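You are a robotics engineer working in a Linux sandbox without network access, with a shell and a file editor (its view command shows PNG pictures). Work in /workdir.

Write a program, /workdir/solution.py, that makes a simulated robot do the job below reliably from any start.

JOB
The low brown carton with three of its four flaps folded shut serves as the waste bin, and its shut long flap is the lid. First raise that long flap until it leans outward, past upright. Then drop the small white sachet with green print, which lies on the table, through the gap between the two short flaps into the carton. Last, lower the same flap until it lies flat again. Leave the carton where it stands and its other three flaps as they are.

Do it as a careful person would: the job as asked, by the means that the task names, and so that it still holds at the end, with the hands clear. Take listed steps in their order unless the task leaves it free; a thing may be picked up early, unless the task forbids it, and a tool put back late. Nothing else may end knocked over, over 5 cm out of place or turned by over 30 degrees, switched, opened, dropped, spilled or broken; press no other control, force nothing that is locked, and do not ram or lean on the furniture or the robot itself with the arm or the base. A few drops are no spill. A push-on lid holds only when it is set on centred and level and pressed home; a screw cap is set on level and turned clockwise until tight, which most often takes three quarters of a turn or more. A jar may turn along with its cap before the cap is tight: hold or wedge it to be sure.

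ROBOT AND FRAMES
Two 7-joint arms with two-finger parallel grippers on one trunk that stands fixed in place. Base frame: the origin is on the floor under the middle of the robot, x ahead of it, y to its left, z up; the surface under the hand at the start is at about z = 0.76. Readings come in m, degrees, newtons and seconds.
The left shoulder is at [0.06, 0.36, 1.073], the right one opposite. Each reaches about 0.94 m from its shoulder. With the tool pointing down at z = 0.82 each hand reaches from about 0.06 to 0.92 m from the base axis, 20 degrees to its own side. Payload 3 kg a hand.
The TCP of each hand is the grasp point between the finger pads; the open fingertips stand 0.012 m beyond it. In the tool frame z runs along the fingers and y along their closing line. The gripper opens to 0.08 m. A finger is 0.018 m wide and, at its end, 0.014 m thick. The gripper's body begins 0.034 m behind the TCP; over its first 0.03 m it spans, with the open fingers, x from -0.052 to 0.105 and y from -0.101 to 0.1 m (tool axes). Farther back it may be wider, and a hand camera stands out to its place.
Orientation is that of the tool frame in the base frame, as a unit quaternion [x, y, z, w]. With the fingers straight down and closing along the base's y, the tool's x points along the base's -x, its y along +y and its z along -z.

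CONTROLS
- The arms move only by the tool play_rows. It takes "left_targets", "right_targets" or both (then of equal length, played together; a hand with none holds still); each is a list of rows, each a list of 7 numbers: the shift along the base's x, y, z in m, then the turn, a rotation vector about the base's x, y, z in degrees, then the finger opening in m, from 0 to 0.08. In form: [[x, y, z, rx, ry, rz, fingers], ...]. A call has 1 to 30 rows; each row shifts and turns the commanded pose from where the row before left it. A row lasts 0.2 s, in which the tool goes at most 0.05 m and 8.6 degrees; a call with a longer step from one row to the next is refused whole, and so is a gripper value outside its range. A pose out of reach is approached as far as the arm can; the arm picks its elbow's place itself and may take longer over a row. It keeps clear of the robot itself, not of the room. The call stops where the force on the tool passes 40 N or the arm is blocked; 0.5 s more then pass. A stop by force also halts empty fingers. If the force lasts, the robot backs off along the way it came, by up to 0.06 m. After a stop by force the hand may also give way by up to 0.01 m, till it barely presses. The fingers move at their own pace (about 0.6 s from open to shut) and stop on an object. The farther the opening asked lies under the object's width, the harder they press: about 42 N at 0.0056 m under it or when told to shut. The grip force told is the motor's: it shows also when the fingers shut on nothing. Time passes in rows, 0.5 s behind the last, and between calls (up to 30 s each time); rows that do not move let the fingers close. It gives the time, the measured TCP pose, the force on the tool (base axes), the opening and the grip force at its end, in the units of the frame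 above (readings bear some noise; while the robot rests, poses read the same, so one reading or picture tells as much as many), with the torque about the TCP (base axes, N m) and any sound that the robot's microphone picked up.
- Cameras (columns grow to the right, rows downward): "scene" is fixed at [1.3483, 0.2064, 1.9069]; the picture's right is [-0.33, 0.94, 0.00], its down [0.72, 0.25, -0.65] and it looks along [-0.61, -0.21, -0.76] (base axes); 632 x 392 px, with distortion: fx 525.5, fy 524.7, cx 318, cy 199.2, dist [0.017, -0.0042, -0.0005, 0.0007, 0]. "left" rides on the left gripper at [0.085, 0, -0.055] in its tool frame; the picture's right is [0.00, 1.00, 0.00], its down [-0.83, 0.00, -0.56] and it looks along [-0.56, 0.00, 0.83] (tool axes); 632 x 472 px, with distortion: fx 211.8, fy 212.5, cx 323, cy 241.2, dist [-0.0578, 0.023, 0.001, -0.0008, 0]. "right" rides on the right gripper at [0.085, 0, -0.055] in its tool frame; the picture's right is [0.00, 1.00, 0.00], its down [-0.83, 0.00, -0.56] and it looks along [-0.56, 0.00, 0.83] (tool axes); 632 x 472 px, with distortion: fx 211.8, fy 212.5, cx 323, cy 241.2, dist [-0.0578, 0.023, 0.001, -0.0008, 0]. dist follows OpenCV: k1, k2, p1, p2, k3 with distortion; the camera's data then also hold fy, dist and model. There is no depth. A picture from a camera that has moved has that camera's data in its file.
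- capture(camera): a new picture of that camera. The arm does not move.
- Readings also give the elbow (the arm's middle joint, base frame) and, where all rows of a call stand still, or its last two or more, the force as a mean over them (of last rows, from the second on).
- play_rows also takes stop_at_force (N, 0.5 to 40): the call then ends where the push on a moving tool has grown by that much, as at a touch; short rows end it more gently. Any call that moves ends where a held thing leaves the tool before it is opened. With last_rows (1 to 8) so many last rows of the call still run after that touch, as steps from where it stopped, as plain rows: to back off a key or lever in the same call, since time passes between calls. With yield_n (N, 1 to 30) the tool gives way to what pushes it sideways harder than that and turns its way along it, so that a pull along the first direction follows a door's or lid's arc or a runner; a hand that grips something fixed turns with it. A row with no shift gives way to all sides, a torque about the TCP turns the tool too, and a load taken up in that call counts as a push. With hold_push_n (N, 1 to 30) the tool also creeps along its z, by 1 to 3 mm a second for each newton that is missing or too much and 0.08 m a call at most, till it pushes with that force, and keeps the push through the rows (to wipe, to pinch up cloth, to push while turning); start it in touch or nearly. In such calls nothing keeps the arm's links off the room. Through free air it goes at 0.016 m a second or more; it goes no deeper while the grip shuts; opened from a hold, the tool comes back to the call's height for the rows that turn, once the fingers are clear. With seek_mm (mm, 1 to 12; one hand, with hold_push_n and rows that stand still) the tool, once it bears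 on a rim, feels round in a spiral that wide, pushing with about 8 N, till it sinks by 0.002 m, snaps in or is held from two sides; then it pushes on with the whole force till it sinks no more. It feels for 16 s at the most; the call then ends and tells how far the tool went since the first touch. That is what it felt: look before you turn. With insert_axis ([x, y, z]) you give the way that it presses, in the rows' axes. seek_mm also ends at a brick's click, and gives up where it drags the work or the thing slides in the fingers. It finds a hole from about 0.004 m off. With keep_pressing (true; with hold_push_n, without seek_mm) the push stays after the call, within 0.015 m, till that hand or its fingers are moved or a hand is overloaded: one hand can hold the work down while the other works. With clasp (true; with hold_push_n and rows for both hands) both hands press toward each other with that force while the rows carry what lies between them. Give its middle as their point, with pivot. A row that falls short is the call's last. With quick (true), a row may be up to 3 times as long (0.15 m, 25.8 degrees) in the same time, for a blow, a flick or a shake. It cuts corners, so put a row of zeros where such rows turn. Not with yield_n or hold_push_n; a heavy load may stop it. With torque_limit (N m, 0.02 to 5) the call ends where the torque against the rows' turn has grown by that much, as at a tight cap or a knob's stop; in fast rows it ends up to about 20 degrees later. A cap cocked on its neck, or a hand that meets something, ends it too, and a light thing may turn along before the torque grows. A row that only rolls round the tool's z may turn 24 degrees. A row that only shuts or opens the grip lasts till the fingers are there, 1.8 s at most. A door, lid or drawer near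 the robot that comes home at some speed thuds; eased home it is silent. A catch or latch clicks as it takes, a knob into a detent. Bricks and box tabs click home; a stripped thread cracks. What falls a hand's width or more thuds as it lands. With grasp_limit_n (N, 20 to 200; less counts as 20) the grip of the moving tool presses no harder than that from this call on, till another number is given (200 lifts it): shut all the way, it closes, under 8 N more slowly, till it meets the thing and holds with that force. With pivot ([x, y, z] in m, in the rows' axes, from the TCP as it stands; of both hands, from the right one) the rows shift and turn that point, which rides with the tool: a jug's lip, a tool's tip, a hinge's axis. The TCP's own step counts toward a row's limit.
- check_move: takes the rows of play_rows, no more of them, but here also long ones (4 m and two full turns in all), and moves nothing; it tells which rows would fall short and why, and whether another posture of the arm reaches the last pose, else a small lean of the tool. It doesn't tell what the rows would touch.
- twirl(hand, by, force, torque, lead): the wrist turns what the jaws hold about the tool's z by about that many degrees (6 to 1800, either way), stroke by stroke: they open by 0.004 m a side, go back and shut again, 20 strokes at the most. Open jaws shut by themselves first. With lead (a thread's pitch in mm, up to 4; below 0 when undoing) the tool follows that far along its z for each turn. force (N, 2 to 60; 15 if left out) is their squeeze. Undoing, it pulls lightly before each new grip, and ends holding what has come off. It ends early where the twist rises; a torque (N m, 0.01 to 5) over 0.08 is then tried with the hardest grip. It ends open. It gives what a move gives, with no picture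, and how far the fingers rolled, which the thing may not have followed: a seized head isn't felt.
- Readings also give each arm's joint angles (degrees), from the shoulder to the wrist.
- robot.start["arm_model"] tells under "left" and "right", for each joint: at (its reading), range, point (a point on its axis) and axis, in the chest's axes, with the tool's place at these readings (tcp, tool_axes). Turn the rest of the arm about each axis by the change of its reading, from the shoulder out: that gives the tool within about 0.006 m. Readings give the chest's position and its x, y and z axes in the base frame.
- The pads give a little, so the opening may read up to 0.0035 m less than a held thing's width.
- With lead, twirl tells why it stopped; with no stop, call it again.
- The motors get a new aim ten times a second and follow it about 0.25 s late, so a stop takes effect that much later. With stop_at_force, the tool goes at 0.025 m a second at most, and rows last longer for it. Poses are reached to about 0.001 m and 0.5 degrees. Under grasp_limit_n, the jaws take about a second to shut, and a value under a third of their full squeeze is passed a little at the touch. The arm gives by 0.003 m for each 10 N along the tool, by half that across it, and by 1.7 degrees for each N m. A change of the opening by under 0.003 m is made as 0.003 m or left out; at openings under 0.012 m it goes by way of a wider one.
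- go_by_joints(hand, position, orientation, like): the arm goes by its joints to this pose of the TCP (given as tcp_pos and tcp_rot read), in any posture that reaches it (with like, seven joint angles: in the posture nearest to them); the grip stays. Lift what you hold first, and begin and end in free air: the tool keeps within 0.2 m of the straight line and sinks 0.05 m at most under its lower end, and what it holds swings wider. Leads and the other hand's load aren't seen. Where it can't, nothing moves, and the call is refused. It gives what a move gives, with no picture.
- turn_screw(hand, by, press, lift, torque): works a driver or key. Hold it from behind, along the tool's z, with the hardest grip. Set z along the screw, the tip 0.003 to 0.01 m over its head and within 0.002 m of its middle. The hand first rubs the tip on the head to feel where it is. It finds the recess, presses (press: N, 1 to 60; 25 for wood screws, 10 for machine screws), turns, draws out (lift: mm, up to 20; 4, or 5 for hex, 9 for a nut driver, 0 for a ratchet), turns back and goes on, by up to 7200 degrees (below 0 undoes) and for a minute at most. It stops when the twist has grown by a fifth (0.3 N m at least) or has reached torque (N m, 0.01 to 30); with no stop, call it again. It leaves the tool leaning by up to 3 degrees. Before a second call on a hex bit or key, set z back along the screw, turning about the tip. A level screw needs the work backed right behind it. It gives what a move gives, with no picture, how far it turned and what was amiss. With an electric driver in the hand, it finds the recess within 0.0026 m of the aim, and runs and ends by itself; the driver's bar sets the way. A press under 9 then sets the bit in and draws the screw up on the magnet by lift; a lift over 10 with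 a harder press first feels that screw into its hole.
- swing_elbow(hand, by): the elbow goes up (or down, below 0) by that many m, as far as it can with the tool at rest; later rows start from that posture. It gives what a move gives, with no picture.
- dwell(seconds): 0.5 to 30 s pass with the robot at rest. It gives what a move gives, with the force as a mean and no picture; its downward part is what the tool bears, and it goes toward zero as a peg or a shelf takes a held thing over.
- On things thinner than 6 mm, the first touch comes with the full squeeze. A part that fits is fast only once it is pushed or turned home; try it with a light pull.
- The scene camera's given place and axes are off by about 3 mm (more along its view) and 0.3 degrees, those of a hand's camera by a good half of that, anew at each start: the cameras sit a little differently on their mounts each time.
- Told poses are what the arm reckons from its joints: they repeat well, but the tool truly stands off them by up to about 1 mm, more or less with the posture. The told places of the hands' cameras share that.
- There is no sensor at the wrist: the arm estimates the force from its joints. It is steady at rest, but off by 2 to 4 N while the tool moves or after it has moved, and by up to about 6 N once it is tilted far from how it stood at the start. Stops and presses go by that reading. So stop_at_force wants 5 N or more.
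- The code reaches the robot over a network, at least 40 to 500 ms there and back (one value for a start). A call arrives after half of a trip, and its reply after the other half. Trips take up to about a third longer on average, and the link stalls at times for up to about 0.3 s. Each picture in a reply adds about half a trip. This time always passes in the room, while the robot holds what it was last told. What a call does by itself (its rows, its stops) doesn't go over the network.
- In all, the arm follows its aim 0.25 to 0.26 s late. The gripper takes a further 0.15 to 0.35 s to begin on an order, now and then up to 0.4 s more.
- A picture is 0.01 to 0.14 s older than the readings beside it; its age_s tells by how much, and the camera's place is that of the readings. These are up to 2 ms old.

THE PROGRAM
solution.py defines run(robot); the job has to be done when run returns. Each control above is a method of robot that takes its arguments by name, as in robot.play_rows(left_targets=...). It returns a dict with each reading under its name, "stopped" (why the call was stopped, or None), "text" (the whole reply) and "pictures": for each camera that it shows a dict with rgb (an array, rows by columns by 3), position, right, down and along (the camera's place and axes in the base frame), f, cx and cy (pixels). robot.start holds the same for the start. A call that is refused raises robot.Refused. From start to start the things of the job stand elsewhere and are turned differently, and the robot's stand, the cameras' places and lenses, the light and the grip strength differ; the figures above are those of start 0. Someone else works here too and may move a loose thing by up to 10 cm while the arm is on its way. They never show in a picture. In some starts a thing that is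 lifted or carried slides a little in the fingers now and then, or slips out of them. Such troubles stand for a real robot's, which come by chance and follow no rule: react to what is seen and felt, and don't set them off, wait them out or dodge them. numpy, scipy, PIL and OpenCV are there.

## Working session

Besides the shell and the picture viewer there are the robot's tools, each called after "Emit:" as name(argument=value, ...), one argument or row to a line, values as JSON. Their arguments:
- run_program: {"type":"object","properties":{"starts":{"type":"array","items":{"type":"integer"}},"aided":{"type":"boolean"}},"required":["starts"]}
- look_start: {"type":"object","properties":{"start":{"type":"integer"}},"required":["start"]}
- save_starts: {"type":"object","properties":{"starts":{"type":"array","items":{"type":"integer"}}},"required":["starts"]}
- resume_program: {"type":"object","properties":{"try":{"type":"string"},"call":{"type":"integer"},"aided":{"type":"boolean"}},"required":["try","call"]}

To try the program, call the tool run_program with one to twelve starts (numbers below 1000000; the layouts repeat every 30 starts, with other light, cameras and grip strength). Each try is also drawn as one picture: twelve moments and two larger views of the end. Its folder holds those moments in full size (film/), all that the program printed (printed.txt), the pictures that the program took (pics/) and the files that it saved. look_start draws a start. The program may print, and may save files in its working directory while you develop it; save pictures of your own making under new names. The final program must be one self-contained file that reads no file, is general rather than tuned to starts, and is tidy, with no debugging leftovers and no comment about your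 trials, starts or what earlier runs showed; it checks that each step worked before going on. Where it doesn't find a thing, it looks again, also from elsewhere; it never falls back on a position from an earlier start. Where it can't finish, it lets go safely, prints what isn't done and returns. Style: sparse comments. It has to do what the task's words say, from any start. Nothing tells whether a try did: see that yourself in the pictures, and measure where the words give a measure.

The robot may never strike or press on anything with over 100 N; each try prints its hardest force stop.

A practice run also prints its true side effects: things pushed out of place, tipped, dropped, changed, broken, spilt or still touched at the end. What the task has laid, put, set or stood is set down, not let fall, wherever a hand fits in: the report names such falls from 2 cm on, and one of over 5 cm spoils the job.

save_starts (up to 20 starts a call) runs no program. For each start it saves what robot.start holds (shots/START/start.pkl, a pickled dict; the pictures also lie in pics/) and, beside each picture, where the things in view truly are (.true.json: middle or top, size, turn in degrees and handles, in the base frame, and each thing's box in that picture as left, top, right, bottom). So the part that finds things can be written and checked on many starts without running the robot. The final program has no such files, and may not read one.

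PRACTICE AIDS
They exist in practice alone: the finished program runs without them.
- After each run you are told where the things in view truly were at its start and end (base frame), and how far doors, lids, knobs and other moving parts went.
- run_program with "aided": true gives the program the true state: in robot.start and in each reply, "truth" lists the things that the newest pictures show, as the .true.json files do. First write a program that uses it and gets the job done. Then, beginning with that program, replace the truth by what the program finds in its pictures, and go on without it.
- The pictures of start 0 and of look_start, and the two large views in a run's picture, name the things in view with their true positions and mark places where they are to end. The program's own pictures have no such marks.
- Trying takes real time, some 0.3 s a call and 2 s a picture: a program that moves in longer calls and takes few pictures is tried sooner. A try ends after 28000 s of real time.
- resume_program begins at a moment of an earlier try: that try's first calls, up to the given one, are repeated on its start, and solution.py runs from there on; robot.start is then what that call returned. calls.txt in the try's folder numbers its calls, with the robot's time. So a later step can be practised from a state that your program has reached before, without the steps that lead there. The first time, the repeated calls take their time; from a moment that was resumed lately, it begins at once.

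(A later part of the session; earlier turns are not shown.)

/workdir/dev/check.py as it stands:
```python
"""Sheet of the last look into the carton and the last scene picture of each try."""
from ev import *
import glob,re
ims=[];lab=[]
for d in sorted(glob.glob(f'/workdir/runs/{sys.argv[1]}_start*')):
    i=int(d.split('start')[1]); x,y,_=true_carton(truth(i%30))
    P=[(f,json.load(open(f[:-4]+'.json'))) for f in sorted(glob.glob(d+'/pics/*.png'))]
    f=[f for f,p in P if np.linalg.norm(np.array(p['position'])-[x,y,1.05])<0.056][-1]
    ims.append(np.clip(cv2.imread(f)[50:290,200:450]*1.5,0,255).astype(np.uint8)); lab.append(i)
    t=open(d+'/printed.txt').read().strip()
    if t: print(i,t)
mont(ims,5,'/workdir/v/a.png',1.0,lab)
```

Emit:
run_program(
  starts=[12001,12002,12004,12005,12015,12017,12020,12022,12023,12025],
)

```text
start 12001: the program ran to its end; ended at 108 s after 50 calls; force stops 0; side effects: none; picture: runs/036_start12001/film.png
truly, at the start (base frame, m): small stock carton back flap middle [0.684, -0.14, 0.912], turned to -90.0 degrees (shut -90.0, open 60.0); fennel sachet middle [0.801, 0.092, 0.763]; small stock carton middle [0.615, -0.138, 0.833], turned -92.0 degrees; small stock carton front flap middle [0.419, -0.132, 0.946], turned to 60.0 degrees (shut -90.0, open 60.0); small stock carton right flap middle [0.611, -0.256, 0.907], turned to -90.0 degrees (shut -90.0, open 60.0); small stock carton left flap middle [0.619, -0.02, 0.907], turned to -90.0 degrees (shut -90.0, open 60.0)
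truly, at the end (base frame, m): small stock carton back flap middle [0.684, -0.14, 0.912], turned to -90.0 degrees (shut -90.0, open 60.0); small stock carton middle [0.615, -0.138, 0.833], turned -92.0 degrees; small stock carton front flap middle [0.419, -0.132, 0.946], turned to 60.0 degrees (shut -90.0, open 60.0); small stock carton right flap middle [0.611, -0.256, 0.907], turned to -90.0 degrees (shut -90.0, open 60.0)
truly, parts that move: small stock carton back flap turns from -90 (shut) to 60 (open) degrees: -90 at the start, -90 to 36 on the way, -90 at the end; small stock carton front flap turns from -90 (shut) to 60 (open) degrees: 60 at the start, 60 to 60 on the way, 60 at the end; small stock carton right flap turns from -90 (shut) to 60 (open) degrees: -90 at the start, -90 to -90 on the way, -90 at the end; small stock carton left flap turns from -90 (shut) to 60 (open) degrees: -90 at the start, -90 to -90 on the way, -90 at the end

start 12002: the program ran to its end; ended at 117 s after 51 calls; force stops 0; side effects: none; picture: runs/036_start12002/film.png
truly, at the start (base frame, m): small stock carton back flap middle [0.657, -0.178, 0.912], turned to -90.0 degrees (shut -90.0, open 60.0); fennel sachet middle [0.751, 0.092, 0.763]; small stock carton middle [0.588, -0.171, 0.833], turned -95.0 degrees; small stock carton right flap middle [0.577, -0.289, 0.907], turned to -90.0 degrees (shut -90.0, open 60.0); small stock carton front flap middle [0.393, -0.153, 0.946], turned to 60.0 degrees (shut -90.0, open 60.0); small stock carton left flap middle [0.599, -0.053, 0.907], turned to -90.0 degrees (shut -90.0, open 60.0)
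truly, at the end (base frame, m): small stock carton back flap middle [0.657, -0.178, 0.913], turned to -89.1 degrees (shut -90.0, open 60.0); small stock carton middle [0.588, -0.171, 0.833], turned -95.0 degrees; small stock carton right flap middle [0.577, -0.289, 0.907], turned to -90.0 degrees (shut -90.0, open 60.0); small stock carton front flap middle [0.393, -0.153, 0.946], turned to 60.0 degrees (shut -90.0, open 60.0)
truly, parts that move: small stock carton back flap turns from -90 (shut) to 60 (open) degrees: -90 at the start, -90 to 37.4 on the way, -89.1 at the end; small stock carton right flap turns from -90 (shut) to 60 (open) degrees: -90 at the start, -90 to -90 on the way, -90 at the end; small stock carton front flap turns from -90 (shut) to 60 (open) degrees: 60 at the start, 60 to 60 on the way, 60 at the end; small stock carton left flap turns from -90 (shut) to 60 (open) degrees: -90 at the start, -90 to -90 on the way, -90 at the end

start 12004: the program ran to its end; ended at 94 s after 52 calls; force stops 0; side effects: none; picture: runs/036_start12004/film.png
truly, at the start (base frame, m): small stock carton back flap middle [0.695, -0.164, 0.912], turned to -90.0 degrees (shut -90.0, open 60.0); fennel sachet middle [0.801, 0.092, 0.763]; small stock carton middle [0.626, -0.16, 0.833], turned -93.0 degrees; small stock carton front flap middle [0.43, -0.148, 0.946], turned to 60.0 degrees (shut -90.0, open 60.0); small stock carton right flap middle [0.619, -0.278, 0.907], turned to -90.0 degrees (shut -90.0, open 60.0); small stock carton left flap middle [0.633, -0.042, 0.907], turned to -90.0 degrees (shut -90.0, open 60.0)
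truly, at the end (base frame, m): small stock carton back flap middle [0.695, -0.164, 0.912], turned to -90.0 degrees (shut -90.0, open 60.0); small stock carton middle [0.626, -0.16, 0.833], turned -93.0 degrees; small stock carton front flap middle [0.431, -0.148, 0.946], turned to 60.0 degrees (shut -90.0, open 60.0); small stock carton right flap middle [0.619, -0.278, 0.907], turned to -90.0 degrees (shut -90.0, open 60.0)
truly, parts that move: small stock carton back flap turns from -90 (shut) to 60 (open) degrees: -90 at the start, -90 to 36.7 on the way, -90 at the end; small stock carton front flap turns from -90 (shut) to 60 (open) degrees: 60 at the start, 60 to 60 on the way, 60 at the end; small stock carton right flap turns from -90 (shut) to 60 (open) degrees: -90 at the start, -90 to -90 on the way, -90 at the end; small stock carton left flap turns from -90 (shut) to 60 (open) degrees: -90 at the start, -90 to -90 on the way, -90 at the end

start 12005: the program ran to its end; ended at 106 s after 51 calls; force stops 0; side effects: none; picture: runs/036_start12005/film.png
truly, at the start (base frame, m): small stock carton back flap middle [0.621, -0.062, 0.912], turned to -90.0 degrees (shut -90.0, open 60.0); fennel sachet middle [0.801, 0.142, 0.763]; small stock carton middle [0.552, -0.069, 0.833], turned -84.0 degrees; small stock carton left flap middle [0.54, 0.049, 0.907], turned to -90.0 degrees (shut -90.0, open 60.0); small stock carton right flap middle [0.564, -0.187, 0.907], turned to -90.0 degrees (shut -90.0, open 60.0); small stock carton front flap middle [0.357, -0.089, 0.946], turned to 60.0 degrees (shut -90.0, open 60.0); thin parcel tape roll middle [0.55, 0.25, 0.778], turned -90.0 degrees
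truly, at the end (base frame, m): small stock carton back flap middle [0.621, -0.062, 0.912], turned to -90.0 degrees (shut -90.0, open 60.0); small stock carton middle [0.552, -0.069, 0.833], turned -84.0 degrees; small stock carton right flap middle [0.564, -0.187, 0.907], turned to -90.0 degrees (shut -90.0, open 60.0); small stock carton front flap middle [0.357, -0.089, 0.946], turned to 60.0 degrees (shut -90.0, open 60.0)
truly, parts that move: small stock carton back flap turns from -90 (shut) to 60 (open) degrees: -90 at the start, -90 to 38.1 on the way, -90 at the end; small stock carton left flap turns from -90 (shut) to 60 (open) degrees: -90 at the start, -90 to -90 on the way, -90 at the end; small stock carton right flap turns from -90 (shut) to 60 (open) degrees: -90 at the start, -90 to -90 on the way, -90 at the end; small stock carton front flap turns from -90 (shut) to 60 (open) degrees: 60 at the start, 60 to 60 on the way, 60 at the end

start 12015: the program ran to its end; ended at 102 s after 50 calls; force stops 0; side effects: none; picture: runs/036_start12015/film.png
truly, at the start (base frame, m): small stock carton back flap middle [0.734, -0.102, 0.912], turned to -90.0 degrees (shut -90.0, open 60.0); fennel sachet middle [0.801, 0.142, 0.763]; small stock carton middle [0.665, -0.102, 0.833], turned -90.0 degrees; small stock carton front flap middle [0.469, -0.102, 0.946], turned to 60.0 degrees (shut -90.0, open 60.0); small stock carton right flap middle [0.665, -0.221, 0.907], turned to -90.0 degrees (shut -90.0, open 60.0); small stock carton left flap middle [0.665, 0.016, 0.907], turned to -90.0 degrees (shut -90.0, open 60.0)
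truly, at the end (base frame, m): small stock carton back flap middle [0.734, -0.102, 0.912], turned to -90.0 degrees (shut -90.0, open 60.0); small stock carton middle [0.665, -0.102, 0.833], turned -90.0 degrees; small stock carton front flap middle [0.469, -0.102, 0.946], turned to 60.0 degrees (shut -90.0, open 60.0); small stock carton right flap middle [0.665, -0.221, 0.907], turned to -90.0 degrees (shut -90.0, open 60.0)
truly, parts that move: small stock carton back flap turns from -90 (shut) to 60 (open) degrees: -90 at the start, -90 to 37.1 on the way, -90 at the end; small stock carton front flap turns from -90 (shut) to 60 (open) degrees: 60 at the start, 60 to 60 on the way, 60 at the end; small stock carton right flap turns from -90 (shut) to 60 (open) degrees: -90 at the start, -90 to -90 on the way, -90 at the end; small stock carton left flap turns from -90 (shut) to 60 (open) degrees: -90 at the start, -90 to -90 on the way, -90 at the end

start 12017: the program ran to its end; ended at 90 s after 49 calls; force stops 0; side effects: none; picture: runs/036_start12017/film.png
truly, at the start (base frame, m): small stock carton back flap middle [0.651, 0.275, 0.912], turned to -90.0 degrees (shut -90.0, open 60.0); fennel sachet middle [0.501, 0.702, 0.763]; small stock carton middle [0.6, 0.229, 0.833], turned -48.0 degrees; small stock carton front flap middle [0.453, 0.099, 0.946], turned to 60.0 degrees (shut -90.0, open 60.0); small stock carton right flap middle [0.678, 0.141, 0.907], turned to -90.0 degrees (shut -90.0, open 60.0); small stock carton left flap middle [0.521, 0.318, 0.907], turned to -90.0 degrees (shut -90.0, open 60.0); thin parcel tape roll middle [0.247, 0.601, 0.778], turned -45.0 degrees
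truly, at the end (base frame, m): small stock carton back flap middle [0.651, 0.275, 0.912], turned to -90.0 degrees (shut -90.0, open 60.0); small stock carton middle [0.6, 0.229, 0.833], turned -48.0 degrees; small stock carton left flap middle [0.521, 0.318, 0.907], turned to -90.0 degrees (shut -90.0, open 60.0); small stock carton front flap middle [0.453, 0.099, 0.946], turned to 60.0 degrees (shut -90.0, open 60.0)
truly, parts that move: small stock carton back flap turns from -90 (shut) to 60 (open) degrees: -90 at the start, -90 to 35.2 on the way, -90 at the end; small stock carton front flap turns from -90 (shut) to 60 (open) degrees: 60 at the start, 60 to 60 on the way, 60 at the end; small stock carton right flap turns from -90 (shut) to 60 (open) degrees: -90 at the start, -90 to -90 on the way, -90 at the end; small stock carton left flap turns from -90 (shut) to 60 (open) degrees: -90 at the start, -90 to -90 on the way, -90 at the end

start 12020: the program ran to its end; ended at 119 s after 50 calls; force stops 0; side effects: none; picture: runs/036_start12020/film.png
truly, at the start (base frame, m): small stock carton back flap middle [0.689, -0.057, 0.912], turned to -90.0 degrees (shut -90.0, open 60.0); fennel sachet middle [0.801, 0.192, 0.763]; small stock carton middle [0.62, -0.056, 0.833], turned -91.0 degrees; small stock carton front flap middle [0.424, -0.053, 0.946], turned to 60.0 degrees (shut -90.0, open 60.0); small stock carton right flap middle [0.618, -0.174, 0.907], turned to -90.0 degrees (shut -90.0, open 60.0); small stock carton left flap middle [0.622, 0.062, 0.907], turned to -90.0 degrees (shut -90.0, open 60.0)
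truly, at the end (base frame, m): small stock carton back flap middle [0.689, -0.057, 0.912], turned to -90.0 degrees (shut -90.0, open 60.0); small stock carton middle [0.62, -0.056, 0.833], turned -91.0 degrees; small stock carton right flap middle [0.618, -0.174, 0.907], turned to -90.0 degrees (shut -90.0, open 60.0)
truly, parts that move: small stock carton back flap turns from -90 (shut) to 60 (open) degrees: -90 at the start, -90 to 35.8 on the way, -90 at the end; small stock carton front flap turns from -90 (shut) to 60 (open) degrees: 60 at the start, 60 to 60 on the way, 60 at the end; small stock carton right flap turns from -90 (shut) to 60 (open) degrees: -90 at the start, -90 to -90 on the way, -90 at the end; small stock carton left flap turns from -90 (shut) to 60 (open) degrees: -90 at the start, -90 to -90 on the way, -90 at the end

start 12022: the program ran to its end; ended at 106 s after 51 calls; force stops 0; side effects: none; picture: runs/036_start12022/film.png
truly, at the start (base frame, m): small stock carton back flap middle [0.672, -0.104, 0.912], turned to -90.0 degrees (shut -90.0, open 60.0); fennel sachet middle [0.801, 0.092, 0.763]; small stock carton middle [0.603, -0.105, 0.833], turned -89.0 degrees; small stock carton left flap middle [0.601, 0.013, 0.907], turned to -90.0 degrees (shut -90.0, open 60.0); small stock carton right flap middle [0.605, -0.224, 0.907], turned to -90.0 degrees (shut -90.0, open 60.0); small stock carton front flap middle [0.407, -0.109, 0.946], turned to 60.0 degrees (shut -90.0, open 60.0)
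truly, at the end (base frame, m): small stock carton back flap middle [0.672, -0.104, 0.912], turned to -90.0 degrees (shut -90.0, open 60.0); small stock carton middle [0.603, -0.105, 0.833], turned -89.0 degrees; small stock carton right flap middle [0.605, -0.224, 0.907], turned to -90.0 degrees (shut -90.0, open 60.0); small stock carton front flap middle [0.407, -0.108, 0.946], turned to 60.0 degrees (shut -90.0, open 60.0)
truly, parts that move: small stock carton back flap turns from -90 (shut) to 60 (open) degrees: -90 at the start, -90 to 36.2 on the way, -90 at the end; small stock carton left flap turns from -90 (shut) to 60 (open) degrees: -90 at the start, -90 to -90 on the way, -90 at the end; small stock carton right flap turns from -90 (shut) to 60 (open) degrees: -90 at the start, -90 to -90 on the way, -90 at the end; small stock carton front flap turns from -90 (shut) to 60 (open) degrees: 60 at the start, 60 to 60 on the way, 60 at the end

start 12023: the program ran to its end; ended at 99 s after 50 calls; force stops 0; side effects: none; picture: runs/036_start12023/film.png
truly, at the start (base frame, m): small stock carton back flap middle [0.733, -0.069, 0.912], turned to -90.0 degrees (shut -90.0, open 60.0); fennel sachet middle [0.801, 0.192, 0.763]; small stock carton middle [0.664, -0.069, 0.833], turned -90.0 degrees; small stock carton right flap middle [0.664, -0.187, 0.907], turned to -90.0 degrees (shut -90.0, open 60.0); small stock carton front flap middle [0.468, -0.07, 0.946], turned to 60.0 degrees (shut -90.0, open 60.0); small stock carton left flap middle [0.664, 0.049, 0.907], turned to -90.0 degrees (shut -90.0, open 60.0)
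truly, at the end (base frame, m): small stock carton back flap middle [0.733, -0.069, 0.912], turned to -90.0 degrees (shut -90.0, open 60.0); small stock carton middle [0.664, -0.069, 0.833], turned -90.0 degrees; small stock carton front flap middle [0.468, -0.07, 0.946], turned to 60.0 degrees (shut -90.0, open 60.0)
truly, parts that move: small stock carton back flap turns from -90 (shut) to 60 (open) degrees: -90 at the start, -90 to 36.2 on the way, -90 at the end; small stock carton right flap turns from -90 (shut) to 60 (open) degrees: -90 at the start, -90 to -90 on the way, -90 at the end; small stock carton front flap turns from -90 (shut) to 60 (open) degrees: 60 at the start, 60 to 60 on the way, 60 at the end; small stock carton left flap turns from -90 (shut) to 60 (open) degrees: -90 at the start, -90 to -90 on the way, -90 at the end

start 12025: the program ran to its end; ended at 112 s after 50 calls; force stops 0; side effects: none; picture: runs/036_start12025/film.png
truly, at the start (base frame, m): small stock carton back flap middle [0.737, -0.15, 0.912], turned to -90.0 degrees (shut -90.0, open 60.0); fennel sachet middle [0.801, 0.092, 0.763]; small stock carton middle [0.668, -0.146, 0.833], turned -93.0 degrees; small stock carton left flap middle [0.674, -0.028, 0.907], turned to -90.0 degrees (shut -90.0, open 60.0); small stock carton right flap middle [0.662, -0.264, 0.907], turned to -90.0 degrees (shut -90.0, open 60.0); small stock carton front flap middle [0.472, -0.136, 0.946], turned to 60.0 degrees (shut -90.0, open 60.0); thin parcel tape roll middle [0.55, 0.2, 0.778], turned -90.0 degrees
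truly, at the end (base frame, m): small stock carton back flap middle [0.737, -0.15, 0.912], turned to -90.0 degrees (shut -90.0, open 60.0); small stock carton middle [0.668, -0.146, 0.833], turned -93.0 degrees; small stock carton front flap middle [0.472, -0.136, 0.946], turned to 60.0 degrees (shut -90.0, open 60.0); small stock carton right flap middle [0.662, -0.264, 0.907], turned to -90.0 degrees (shut -90.0, open 60.0)
truly, parts that move: small stock carton back flap turns from -90 (shut) to 60 (open) degrees: -90 at the start, -90 to 35.9 on the way, -90 at the end; small stock carton left flap turns from -90 (shut) to 60 (open) degrees: -90 at the start, -90 to -90 on the way, -90 at the end; small stock carton right flap turns from -90 (shut) to 60 (open) degrees: -90 at the start, -90 to -90 on the way, -90 at the end; small stock carton front flap turns from -90 (shut) to 60 (open) degrees: 60 at the start, 60 to 60 on the way, 60 at the end
```

```bash
cd /workdir/dev; python3 check.py 036; cp ../v/a.png ../v/a036.png
```

```text
(no output)
```

View /workdir/v/a.png

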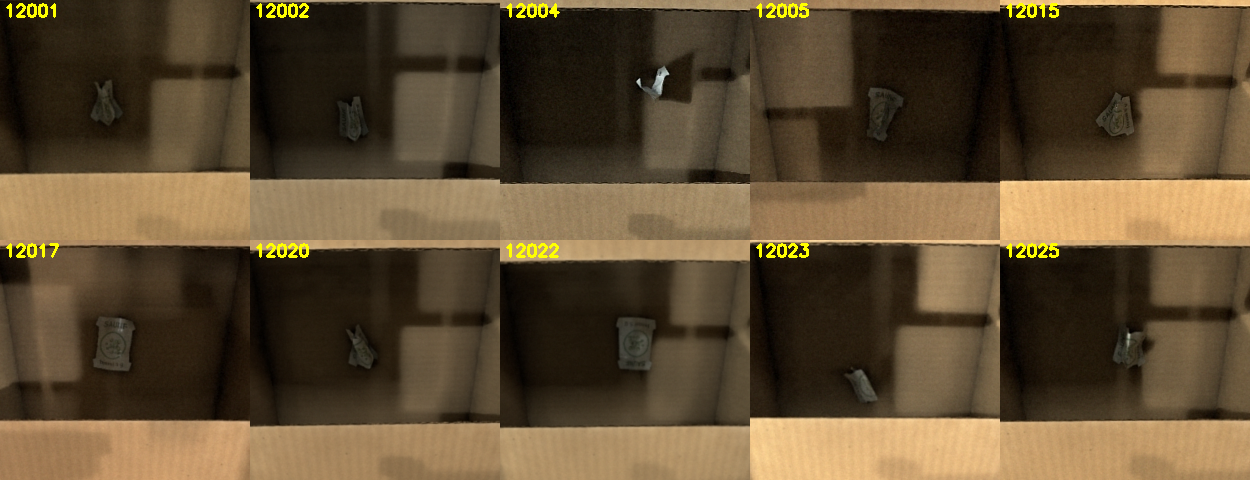

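Emit:
run_program(
  starts=[12000,12003,12007,12009,12014,12016,12018,12019,12021,12028],
)

```text
start 12000: the program ran to its end; ended at 97 s after 50 calls; force stops 0; side effects: none; picture: runs/037_start12000/film.png
truly, at the start (base frame, m): small stock carton back flap middle [0.669, -0.065, 0.912], turned to -90.0 degrees (shut -90.0, open 60.0); fennel sachet middle [0.801, 0.142, 0.763]; small stock carton middle [0.6, -0.072, 0.833], turned -84.0 degrees; small stock carton right flap middle [0.612, -0.19, 0.907], turned to -90.0 degrees (shut -90.0, open 60.0); small stock carton front flap middle [0.405, -0.092, 0.946], turned to 60.0 degrees (shut -90.0, open 60.0); small stock carton left flap middle [0.588, 0.046, 0.907], turned to -90.0 degrees (shut -90.0, open 60.0)
truly, at the end (base frame, m): small stock carton back flap middle [0.668, -0.065, 0.912], turned to -90.0 degrees (shut -90.0, open 60.0); small stock carton middle [0.6, -0.072, 0.833], turned -84.0 degrees; small stock carton front flap middle [0.405, -0.092, 0.946], turned to 60.0 degrees (shut -90.0, open 60.0); small stock carton right flap middle [0.612, -0.19, 0.907], turned to -90.0 degrees (shut -90.0, open 60.0)
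truly, parts that move: small stock carton back flap turns from -90 (shut) to 60 (open) degrees: -90 at the start, -90 to 37.9 on the way, -90 at the end; small stock carton right flap turns from -90 (shut) to 60 (open) degrees: -90 at the start, -90 to -90 on the way, -90 at the end; small stock carton front flap turns from -90 (shut) to 60 (open) degrees: 60 at the start, 60 to 60 on the way, 60 at the end; small stock carton left flap turns from -90 (shut) to 60 (open) degrees: -90 at the start, -90 to -90 on the way, -90 at the end

start 12003: the program ran to its end; ended at 101 s after 50 calls; force stops 0; side effects: none; picture: runs/037_start12003/film.png
truly, at the start (base frame, m): small stock carton back flap middle [0.687, -0.131, 0.912], turned to -90.0 degrees (shut -90.0, open 60.0); fennel sachet middle [0.751, 0.092, 0.763]; small stock carton middle [0.618, -0.131, 0.833], turned -90.0 degrees; small stock carton right flap middle [0.618, -0.249, 0.907], turned to -90.0 degrees (shut -90.0, open 60.0); small stock carton front flap middle [0.422, -0.131, 0.946], turned to 60.0 degrees (shut -90.0, open 60.0); small stock carton left flap middle [0.618, -0.013, 0.907], turned to -90.0 degrees (shut -90.0, open 60.0)
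truly, at the end (base frame, m): small stock carton back flap middle [0.687, -0.131, 0.912], turned to -90.0 degrees (shut -90.0, open 60.0); small stock carton middle [0.618, -0.131, 0.833], turned -90.0 degrees; small stock carton front flap middle [0.422, -0.131, 0.946], turned to 60.0 degrees (shut -90.0, open 60.0); small stock carton right flap middle [0.618, -0.249, 0.907], turned to -90.0 degrees (shut -90.0, open 60.0)
truly, parts that move: small stock carton back flap turns from -90 (shut) to 60 (open) degrees: -90 at the start, -90 to 36 on the way, -90 at the end; small stock carton right flap turns from -90 (shut) to 60 (open) degrees: -90 at the start, -90 to -90 on the way, -90 at the end; small stock carton front flap turns from -90 (shut) to 60 (open) degrees: 60 at the start, 60 to 60 on the way, 60 at the end; small stock carton left flap turns from -90 (shut) to 60 (open) degrees: -90 at the start, -90 to -90 on the way, -90 at the end

start 12007: the program ran to its end; ended at 110 s after 53 calls; force stops 0; side effects: none; picture: runs/037_start12007/film.png
truly, at the start (base frame, m): small stock carton back flap middle [0.617, -0.145, 0.912], turned to -90.0 degrees (shut -90.0, open 60.0); fennel sachet middle [0.701, 0.142, 0.763]; small stock carton middle [0.548, -0.146, 0.833], turned -89.0 degrees; small stock carton right flap middle [0.549, -0.265, 0.907], turned to -90.0 degrees (shut -90.0, open 60.0); small stock carton left flap middle [0.547, -0.028, 0.907], turned to -90.0 degrees (shut -90.0, open 60.0); small stock carton front flap middle [0.352, -0.148, 0.946], turned to 60.0 degrees (shut -90.0, open 60.0); narrow foam corner middle [0.714, -0.457, 0.822], turned 146.0 degrees
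truly, at the end (base frame, m): small stock carton back flap middle [0.617, -0.145, 0.912], turned to -90.0 degrees (shut -90.0, open 60.0); small stock carton middle [0.548, -0.146, 0.833], turned -89.0 degrees; small stock carton right flap middle [0.549, -0.265, 0.907], turned to -90.0 degrees (shut -90.0, open 60.0); small stock carton front flap middle [0.352, -0.148, 0.946], turned to 60.0 degrees (shut -90.0, open 60.0); small kraft card middle [0.654, 0.478, 0.852], turned -90.0 degrees
truly, parts that move: small stock carton back flap turns from -90 (shut) to 60 (open) degrees: -90 at the start, -90 to 35 on the way, -90 at the end; small stock carton right flap turns from -90 (shut) to 60 (open) degrees: -90 at the start, -90 to -90 on the way, -90 at the end; small stock carton left flap turns from -90 (shut) to 60 (open) degrees: -90 at the start, -90 to -90 on the way, -90 at the end; small stock carton front flap turns from -90 (shut) to 60 (open) degrees: 60 at the start, 60 to 60 on the way, 60 at the end

start 12009: the program ran to its end; ended at 101 s after 51 calls; force stops 0; side effects: none; picture: runs/037_start12009/film.png
truly, at the start (base frame, m): small stock carton back flap middle [0.656, -0.18, 0.912], turned to -90.0 degrees (shut -90.0, open 60.0); fennel sachet middle [0.801, 0.092, 0.763]; small stock carton middle [0.587, -0.177, 0.833], turned -92.0 degrees; small stock carton front flap middle [0.391, -0.17, 0.946], turned to 60.0 degrees (shut -90.0, open 60.0); small stock carton right flap middle [0.582, -0.296, 0.907], turned to -90.0 degrees (shut -90.0, open 60.0); small stock carton left flap middle [0.592, -0.059, 0.907], turned to -90.0 degrees (shut -90.0, open 60.0); thin parcel tape roll middle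 [0.55, 0.2, 0.778], turned -90.0 degrees
truly, at the end (base frame, m): small stock carton back flap middle [0.656, -0.18, 0.912], turned to -90.0 degrees (shut -90.0, open 60.0); small stock carton middle [0.587, -0.177, 0.833], turned -92.0 degrees; small stock carton front flap middle [0.391, -0.17, 0.946], turned to 60.0 degrees (shut -90.0, open 60.0); small stock carton right flap middle [0.582, -0.296, 0.907], turned to -90.0 degrees (shut -90.0, open 60.0)
truly, parts that move: small stock carton back flap turns from -90 (shut) to 60 (open) degrees: -90 at the start, -90 to 36.6 on the way, -90 at the end; small stock carton front flap turns from -90 (shut) to 60 (open) degrees: 60 at the start, 60 to 60 on the way, 60 at the end; small stock carton right flap turns from -90 (shut) to 60 (open) degrees: -90 at the start, -90 to -90 on the way, -90 at the end; small stock carton left flap turns from -90 (shut) to 60 (open) degrees: -90 at the start, -90 to -90 on the way, -90 at the end

start 12014: the program ran to its end; ended at 114 s after 50 calls; force stops 0; side effects: none; picture: runs/037_start12014/film.png
truly, at the start (base frame, m): small stock carton back flap middle [0.715, -0.124, 0.912], turned to -90.0 degrees (shut -90.0, open 60.0); fennel sachet middle [0.801, 0.142, 0.763]; small stock carton middle [0.646, -0.125, 0.833], turned -90.0 degrees; small stock carton right flap middle [0.647, -0.243, 0.907], turned to -90.0 degrees (shut -90.0, open 60.0); small stock carton front flap middle [0.45, -0.127, 0.946], turned to 60.0 degrees (shut -90.0, open 60.0); small stock carton left flap middle [0.645, -0.007, 0.907], turned to -90.0 degrees (shut -90.0, open 60.0); thin parcel tape roll middle [0.55, 0.25, 0.778],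 turned -90.0 degrees
truly, at the end (base frame, m): small stock carton back flap middle [0.715, -0.124, 0.912], turned to -90.0 degrees (shut -90.0, open 60.0); small stock carton middle [0.646, -0.125, 0.833], turned -89.0 degrees; small stock carton front flap middle [0.45, -0.127, 0.946], turned to 60.0 degrees (shut -90.0, open 60.0); small stock carton right flap middle [0.647, -0.243, 0.907], turned to -90.0 degrees (shut -90.0, open 60.0)
truly, parts that move: small stock carton back flap turns from -90 (shut) to 60 (open) degrees: -90 at the start, -90 to 36.2 on the way, -90 at the end; small stock carton right flap turns from -90 (shut) to 60 (open) degrees: -90 at the start, -90 to -90 on the way, -90 at the end; small stock carton front flap turns from -90 (shut) to 60 (open) degrees: 60 at the start, 60 to 60 on the way, 60 at the end; small stock carton left flap turns from -90 (shut) to 60 (open) degrees: -90 at the start, -90 to -90 on the way, -90 at the end

start 12016: the program ran to its end; ended at 103 s after 50 calls; force stops 0; side effects: none; picture: runs/037_start12016/film.png
truly, at the start (base frame, m): small stock carton back flap middle [0.681, -0.126, 0.912], turned to -90.0 degrees (shut -90.0, open 60.0); fennel sachet middle [0.751, 0.142, 0.763]; small stock carton middle [0.612, -0.124, 0.833], turned -92.0 degrees; small stock carton front flap middle [0.416, -0.119, 0.946], turned to 60.0 degrees (shut -90.0, open 60.0); small stock carton right flap middle [0.609, -0.242, 0.907], turned to -90.0 degrees (shut -90.0, open 60.0); small stock carton left flap middle [0.615, -0.006, 0.907], turned to -90.0 degrees (shut -90.0, open 60.0)
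truly, at the end (base frame, m): small stock carton back flap middle [0.681, -0.126, 0.912], turned to -90.0 degrees (shut -90.0, open 60.0); small stock carton middle [0.612, -0.124, 0.833], turned -92.0 degrees; small stock carton right flap middle [0.609, -0.242, 0.907], turned to -90.0 degrees (shut -90.0, open 60.0); small stock carton front flap middle [0.416, -0.119, 0.946], turned to 60.0 degrees (shut -90.0, open 60.0)
truly, parts that move: small stock carton back flap turns from -90 (shut) to 60 (open) degrees: -90 at the start, -90 to 36.8 on the way, -90 at the end; small stock carton front flap turns from -90 (shut) to 60 (open) degrees: 60 at the start, 60 to 60 on the way, 60 at the end; small stock carton right flap turns from -90 (shut) to 60 (open) degrees: -90 at the start, -90 to -90 on the way, -90 at the end; small stock carton left flap turns from -90 (shut) to 60 (open) degrees: -90 at the start, -90 to -90 on the way, -90 at the end

start 12018: the program ran to its end; ended at 109 s after 51 calls; force stops 0; side effects: none; picture: runs/037_start12018/film.png
truly, at the start (base frame, m): small stock carton back flap middle [0.679, -0.013, 0.912], turned to -90.0 degrees (shut -90.0, open 60.0); fennel sachet middle [0.801, 0.142, 0.763]; small stock carton middle [0.61, -0.009, 0.833], turned -93.0 degrees; small stock carton left flap middle [0.616, 0.109, 0.907], turned to -90.0 degrees (shut -90.0, open 60.0); small stock carton front flap middle [0.414, 0.0, 0.946], turned to 60.0 degrees (shut -90.0, open 60.0); small stock carton right flap middle [0.604, -0.127, 0.907], turned to -90.0 degrees (shut -90.0, open 60.0); thin parcel tape roll middle [0.55, 0.25, 0.778], turned -90.0 degrees
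truly, at the end (base frame, m): small stock carton back flap middle [0.679, -0.012, 0.912], turned to -90.0 degrees (shut -90.0, open 60.0); small stock carton middle [0.61, -0.009, 0.833], turned -93.0 degrees
truly, parts that move: small stock carton back flap turns from -90 (shut) to 60 (open) degrees: -90 at the start, -90 to 35.7 on the way, -90 at the end; small stock carton left flap turns from -90 (shut) to 60 (open) degrees: -90 at the start, -90 to -90 on the way, -90 at the end; small stock carton front flap turns from -90 (shut) to 60 (open) degrees: 60 at the start, 60 to 60 on the way, 60 at the end; small stock carton right flap turns from -90 (shut) to 60 (open) degrees: -90 at the start, -90 to -90 on the way, -90 at the end

start 12019: the program ran to its end; ended at 109 s after 50 calls; force stops 0; side effects: none; picture: runs/037_start12019/film.png
truly, at the start (base frame, m): small stock carton back flap middle [0.708, -0.179, 0.912], turned to -90.0 degrees (shut -90.0, open 60.0); fennel sachet middle [0.801, 0.092, 0.763]; small stock carton middle [0.639, -0.181, 0.833], turned -89.0 degrees; small stock carton front flap middle [0.443, -0.186, 0.946], turned to 60.0 degrees (shut -90.0, open 60.0); small stock carton right flap middle [0.642, -0.299, 0.907], turned to -90.0 degrees (shut -90.0, open 60.0); small stock carton left flap middle [0.636, -0.063, 0.907], turned to -90.0 degrees (shut -90.0, open 60.0)
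truly, at the end (base frame, m): small stock carton back flap middle [0.708, -0.179, 0.912], turned to -90.0 degrees (shut -90.0, open 60.0); small stock carton middle [0.639, -0.181, 0.833], turned -89.0 degrees; small stock carton front flap middle [0.443, -0.186, 0.946], turned to 60.0 degrees (shut -90.0, open 60.0); small stock carton right flap middle [0.642, -0.299, 0.907], turned to -90.0 degrees (shut -90.0, open 60.0)
truly, parts that move: small stock carton back flap turns from -90 (shut) to 60 (open) degrees: -90 at the start, -90 to 36.9 on the way, -90 at the end; small stock carton front flap turns from -90 (shut) to 60 (open) degrees: 60 at the start, 60 to 60 on the way, 60 at the end; small stock carton right flap turns from -90 (shut) to 60 (open) degrees: -90 at the start, -90 to -90 on the way, -90 at the end; small stock carton left flap turns from -90 (shut) to 60 (open) degrees: -90 at the start, -90 to -90 on the way, -90 at the end

start 12021: the program ran to its end; ended at 111 s after 51 calls; force stops 0; side effects: none; picture: runs/037_start12021/film.png
truly, at the start (base frame, m): small stock carton back flap middle [0.525, -0.088, 0.912], turned to -90.0 degrees (shut -90.0, open 60.0); fennel sachet middle [0.601, 0.142, 0.763]; small stock carton middle [0.456, -0.085, 0.833], turned -93.0 degrees; small stock carton right flap middle [0.451, -0.203, 0.907], turned to -90.0 degrees (shut -90.0, open 60.0); narrow foam corner middle [0.614, -0.456, 0.822], turned 146.0 degrees; small stock carton left flap middle [0.461, 0.033, 0.907], turned to -90.0 degrees (shut -90.0, open 60.0); foam corner middle [0.562, -0.653, 0.877], turned 162.0 degrees; narrow foam corner middle [0.648, -0.616, 0.85], turned -54.0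 degrees
truly, at the end (base frame, m): small stock carton back flap middle [0.525, -0.088, 0.912], turned to -90.0 degrees (shut -90.0, open 60.0); small stock carton middle [0.456, -0.085, 0.833], turned -93.0 degrees; small stock carton right flap middle [0.451, -0.203, 0.907], turned to -90.0 degrees (shut -90.0, open 60.0); small kraft card middle [0.554, 0.479, 0.852], turned -90.0 degrees; medium kraft card middle [0.573, 0.494, 0.85], turned -81.0 degrees; medium kraft card middle [0.574, 0.496, 0.849], turned -79.0 degrees; medium kraft card middle [0.569, 0.496, 0.847], turned -82.0 degrees; medium kraft card middle [0.575, 0.498, 0.848], turned -85.0 degrees; medium kraft card middle [0.57, 0.499, 0.846], turned -79.0 degrees; medium kraft card middle [0.572, 0.494, 0.842], turned -82.0 degrees; medium kraft card middle [0.572, 0.5, 0.844], turned -83.0 degrees; medium kraft card middle [0.573, 0.499, 0.836], turned -84.0 degrees; foam corner middle [0.562, -0.653, 0.877], turned 162.0 degrees; medium card bundle middle [0.594, 0.516, 0.826], turned -83.0 degrees; narrow foam corner middle [0.614, -0.456, 0.822], turned 146.0 degrees
truly, parts that move: small stock carton back flap turns from -90 (shut) to 60 (open) degrees: -90 at the start, -90 to 35.8 on the way, -90 at the end; small stock carton right flap turns from -90 (shut) to 60 (open) degrees: -90 at the start, -90 to -90 on the way, -90 at the end; small stock carton left flap turns from -90 (shut) to 60 (open) degrees: -90 at the start, -90 to -90 on the way, -90 at the end; small stock carton front flap turns from -90 (shut) to 60 (open) degrees: 60 at the start, 60 to 60 on the way, 60 at the end

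start 12028: the program ran to its end; ended at 146 s after 79 calls; force stops 0; side effects: none; picture: runs/037_start12028/film.png
truly, at the start (base frame, m): small stock carton back flap middle [0.686, -0.145, 0.912], turned to -90.0 degrees (shut -90.0, open 60.0); fennel sachet middle [0.801, 0.142, 0.763]; small stock carton middle [0.617, -0.145, 0.833], turned -90.0 degrees; small stock carton left flap middle [0.617, -0.027, 0.907], turned to -90.0 degrees (shut -90.0, open 60.0); small stock carton right flap middle [0.617, -0.263, 0.907], turned to -90.0 degrees (shut -90.0, open 60.0); small stock carton front flap middle [0.421, -0.144, 0.946], turned to 60.0 degrees (shut -90.0, open 60.0)
truly, at the end (base frame, m): small stock carton back flap middle [0.686, -0.145, 0.912], turned to -90.0 degrees (shut -90.0, open 60.0); small stock carton middle [0.617, -0.145, 0.833], turned -90.0 degrees; small stock carton front flap middle [0.421, -0.144, 0.946], turned to 60.0 degrees (shut -90.0, open 60.0); small stock carton right flap middle [0.617, -0.263, 0.907], turned to -90.0 degrees (shut -90.0, open 60.0)
truly, parts that move: small stock carton back flap turns from -90 (shut) to 60 (open) degrees: -90 at the start, -90 to 37.5 on the way, -90 at the end; small stock carton left flap turns from -90 (shut) to 60 (open) degrees: -90 at the start, -90 to -90 on the way, -90 at the end; small stock carton right flap turns from -90 (shut) to 60 (open) degrees: -90 at the start, -90 to -90 on the way, -90 at the end; small stock carton front flap turns from -90 (shut) to 60 (open) degrees: 60 at the start, 60 to 60 on the way, 60 at the end
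The sachet was let go in the gap, but could not be seen inside the carton.
```

```bash
cd /workdir/dev; md5sum ../solution.py final_v3.py; python3 check.py 037; ls /workdir/runs | tail -12; ls /workdir/runs/037_start12028 /workdir/runs/037_start12028/pics | head -80; cat /workdir/runs/037_start12028/printed.txt
```

```text
4f2eec97d2a5da22ade7c15c0f2137d6  ../solution.py
4f2eec97d2a5da22ade7c15c0f2137d6  final_v3.py
12028 The sachet was let go in the gap, but could not be seen inside the carton.
036_start12023
036_start12025
037_start12000
037_start12003
037_start12007
037_start12009
037_start12014
037_start12016
037_start12018
037_start12019
037_start12021
037_start12028
/workdir/runs/037_start12028:
calls.txt
film
film.png
pics
printed.txt
solution.py

/workdir/runs/037_start12028/pics:
000_left.json
000_left.png
000_right.json
000_right.png
000_scene.json
000_scene.png
004_scene.json
004_scene.png
005_right.json
005_right.png
006_left.json
006_left.png
009_right.json
009_right.png
010_scene.json
010_scene.png
018_scene.json
018_scene.png
019_right.json
019_right.png
020_left.json
020_left.png
022_left.json
022_left.png
024_scene.json
024_scene.png
026_left.json
026_left.png
027_scene.json
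027_scene.png
029_left.json
029_left.png
040_left.json
040_left.png
041_scene.json
041_scene.png
045_left.json
045_left.png
050_right.json
050_right.png
052_right.json
052_right.png
055_right.json
055_right.png
057_scene.json
057_scene.png
058_right.json
058_right.png
059_left.json
059_left.png
061_left.json
061_left.png
065_right.json
065_right.png
069_left.json
069_left.png
073_right.json
073_right.png
075_right.json
075_right.png
078_right.json
078_right.png
080_right.json
080_right.png
082_scene.json
082_scene.png
083_right.json
083_right.png
084_left.json
084_left.png
086_right.json
The sachet was let go in the gap, but could not be seen inside the carton.
```

View /workdir/v/a.png

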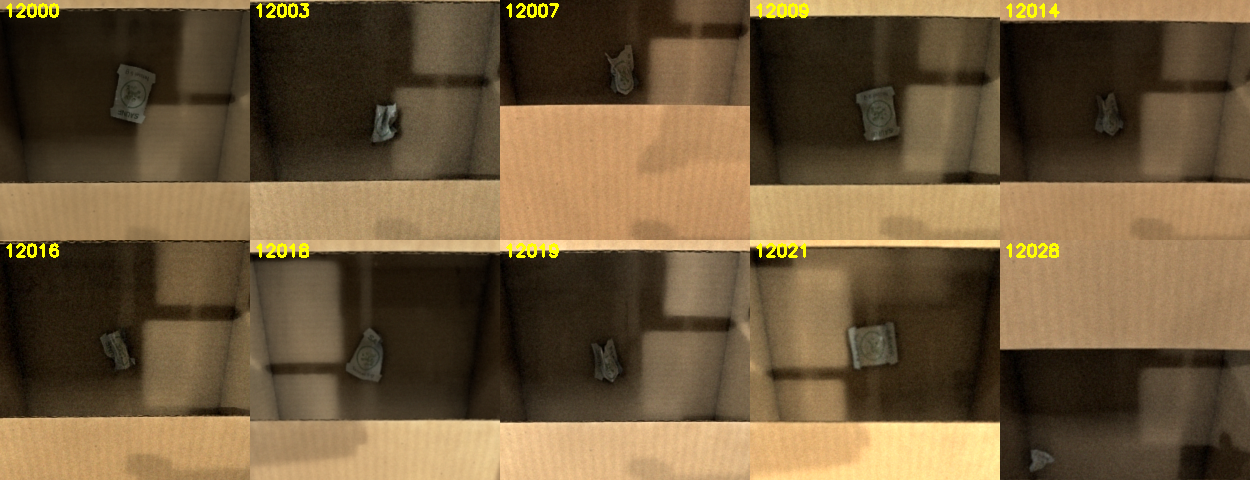

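```bash
cd /workdir/runs/037_start12028; cut -c1-150 calls.txt | sed -n 36,80p; python3 - <<'E'
import cv2, numpy as np
ims=[cv2.imread(f'pics/{n}_right.png') for n in ['058','065','073','075','078','080']]
for im,n in zip(ims,['058','065','073','075','078','080']):
    cv2.putText(im,n,(5,25),0,0.8,(0,255,255),2)
g=np.vstack([np.hstack(ims[:3]),np.hstack(ims[3:])])
g=(255*(g/255.)**0.75).astype(np.uint8)
cv2.imwrite('/workdir/v/b.png',g)
E
```

```text
36 68.6 s play_rows
37 72.4 s play_rows
38 75.5 s play_rows
39 75.6 s capture
40 76.8 s play_rows
41 77.0 s capture
42 78.5 s play_rows
43 78.5 s capture
44 81.6 s play_rows
45 81.8 s capture
46 82.0 s capture
47 82.2 s capture
48 86.6 s play_rows
49 86.8 s capture
50 90.0 s play_rows
51 94.4 s play_rows
52 94.5 s capture
53 98.9 s play_rows
54 101.3 s play_rows
55 101.4 s capture
56 104.1 s play_rows
57 107.3 s play_rows
58 107.5 s capture
59 110.5 s play_rows
60 110.6 s capture
61 114.3 s play_rows
62 114.4 s capture
63 117.3 s play_rows
64 117.4 s capture
65 120.3 s play_rows
66 120.4 s capture
67 120.6 s capture
68 120.8 s capture
69 125.8 s play_rows
70 125.9 s capture
71 126.1 s capture
72 131.1 s play_rows
73 136.9 s play_rows
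74 141.5 s play_rows
75 143.5 s play_rows
76 145.9 s play_rows
77 146.0 s capture
78 146.2 s capture
79 146.4 s capture
```

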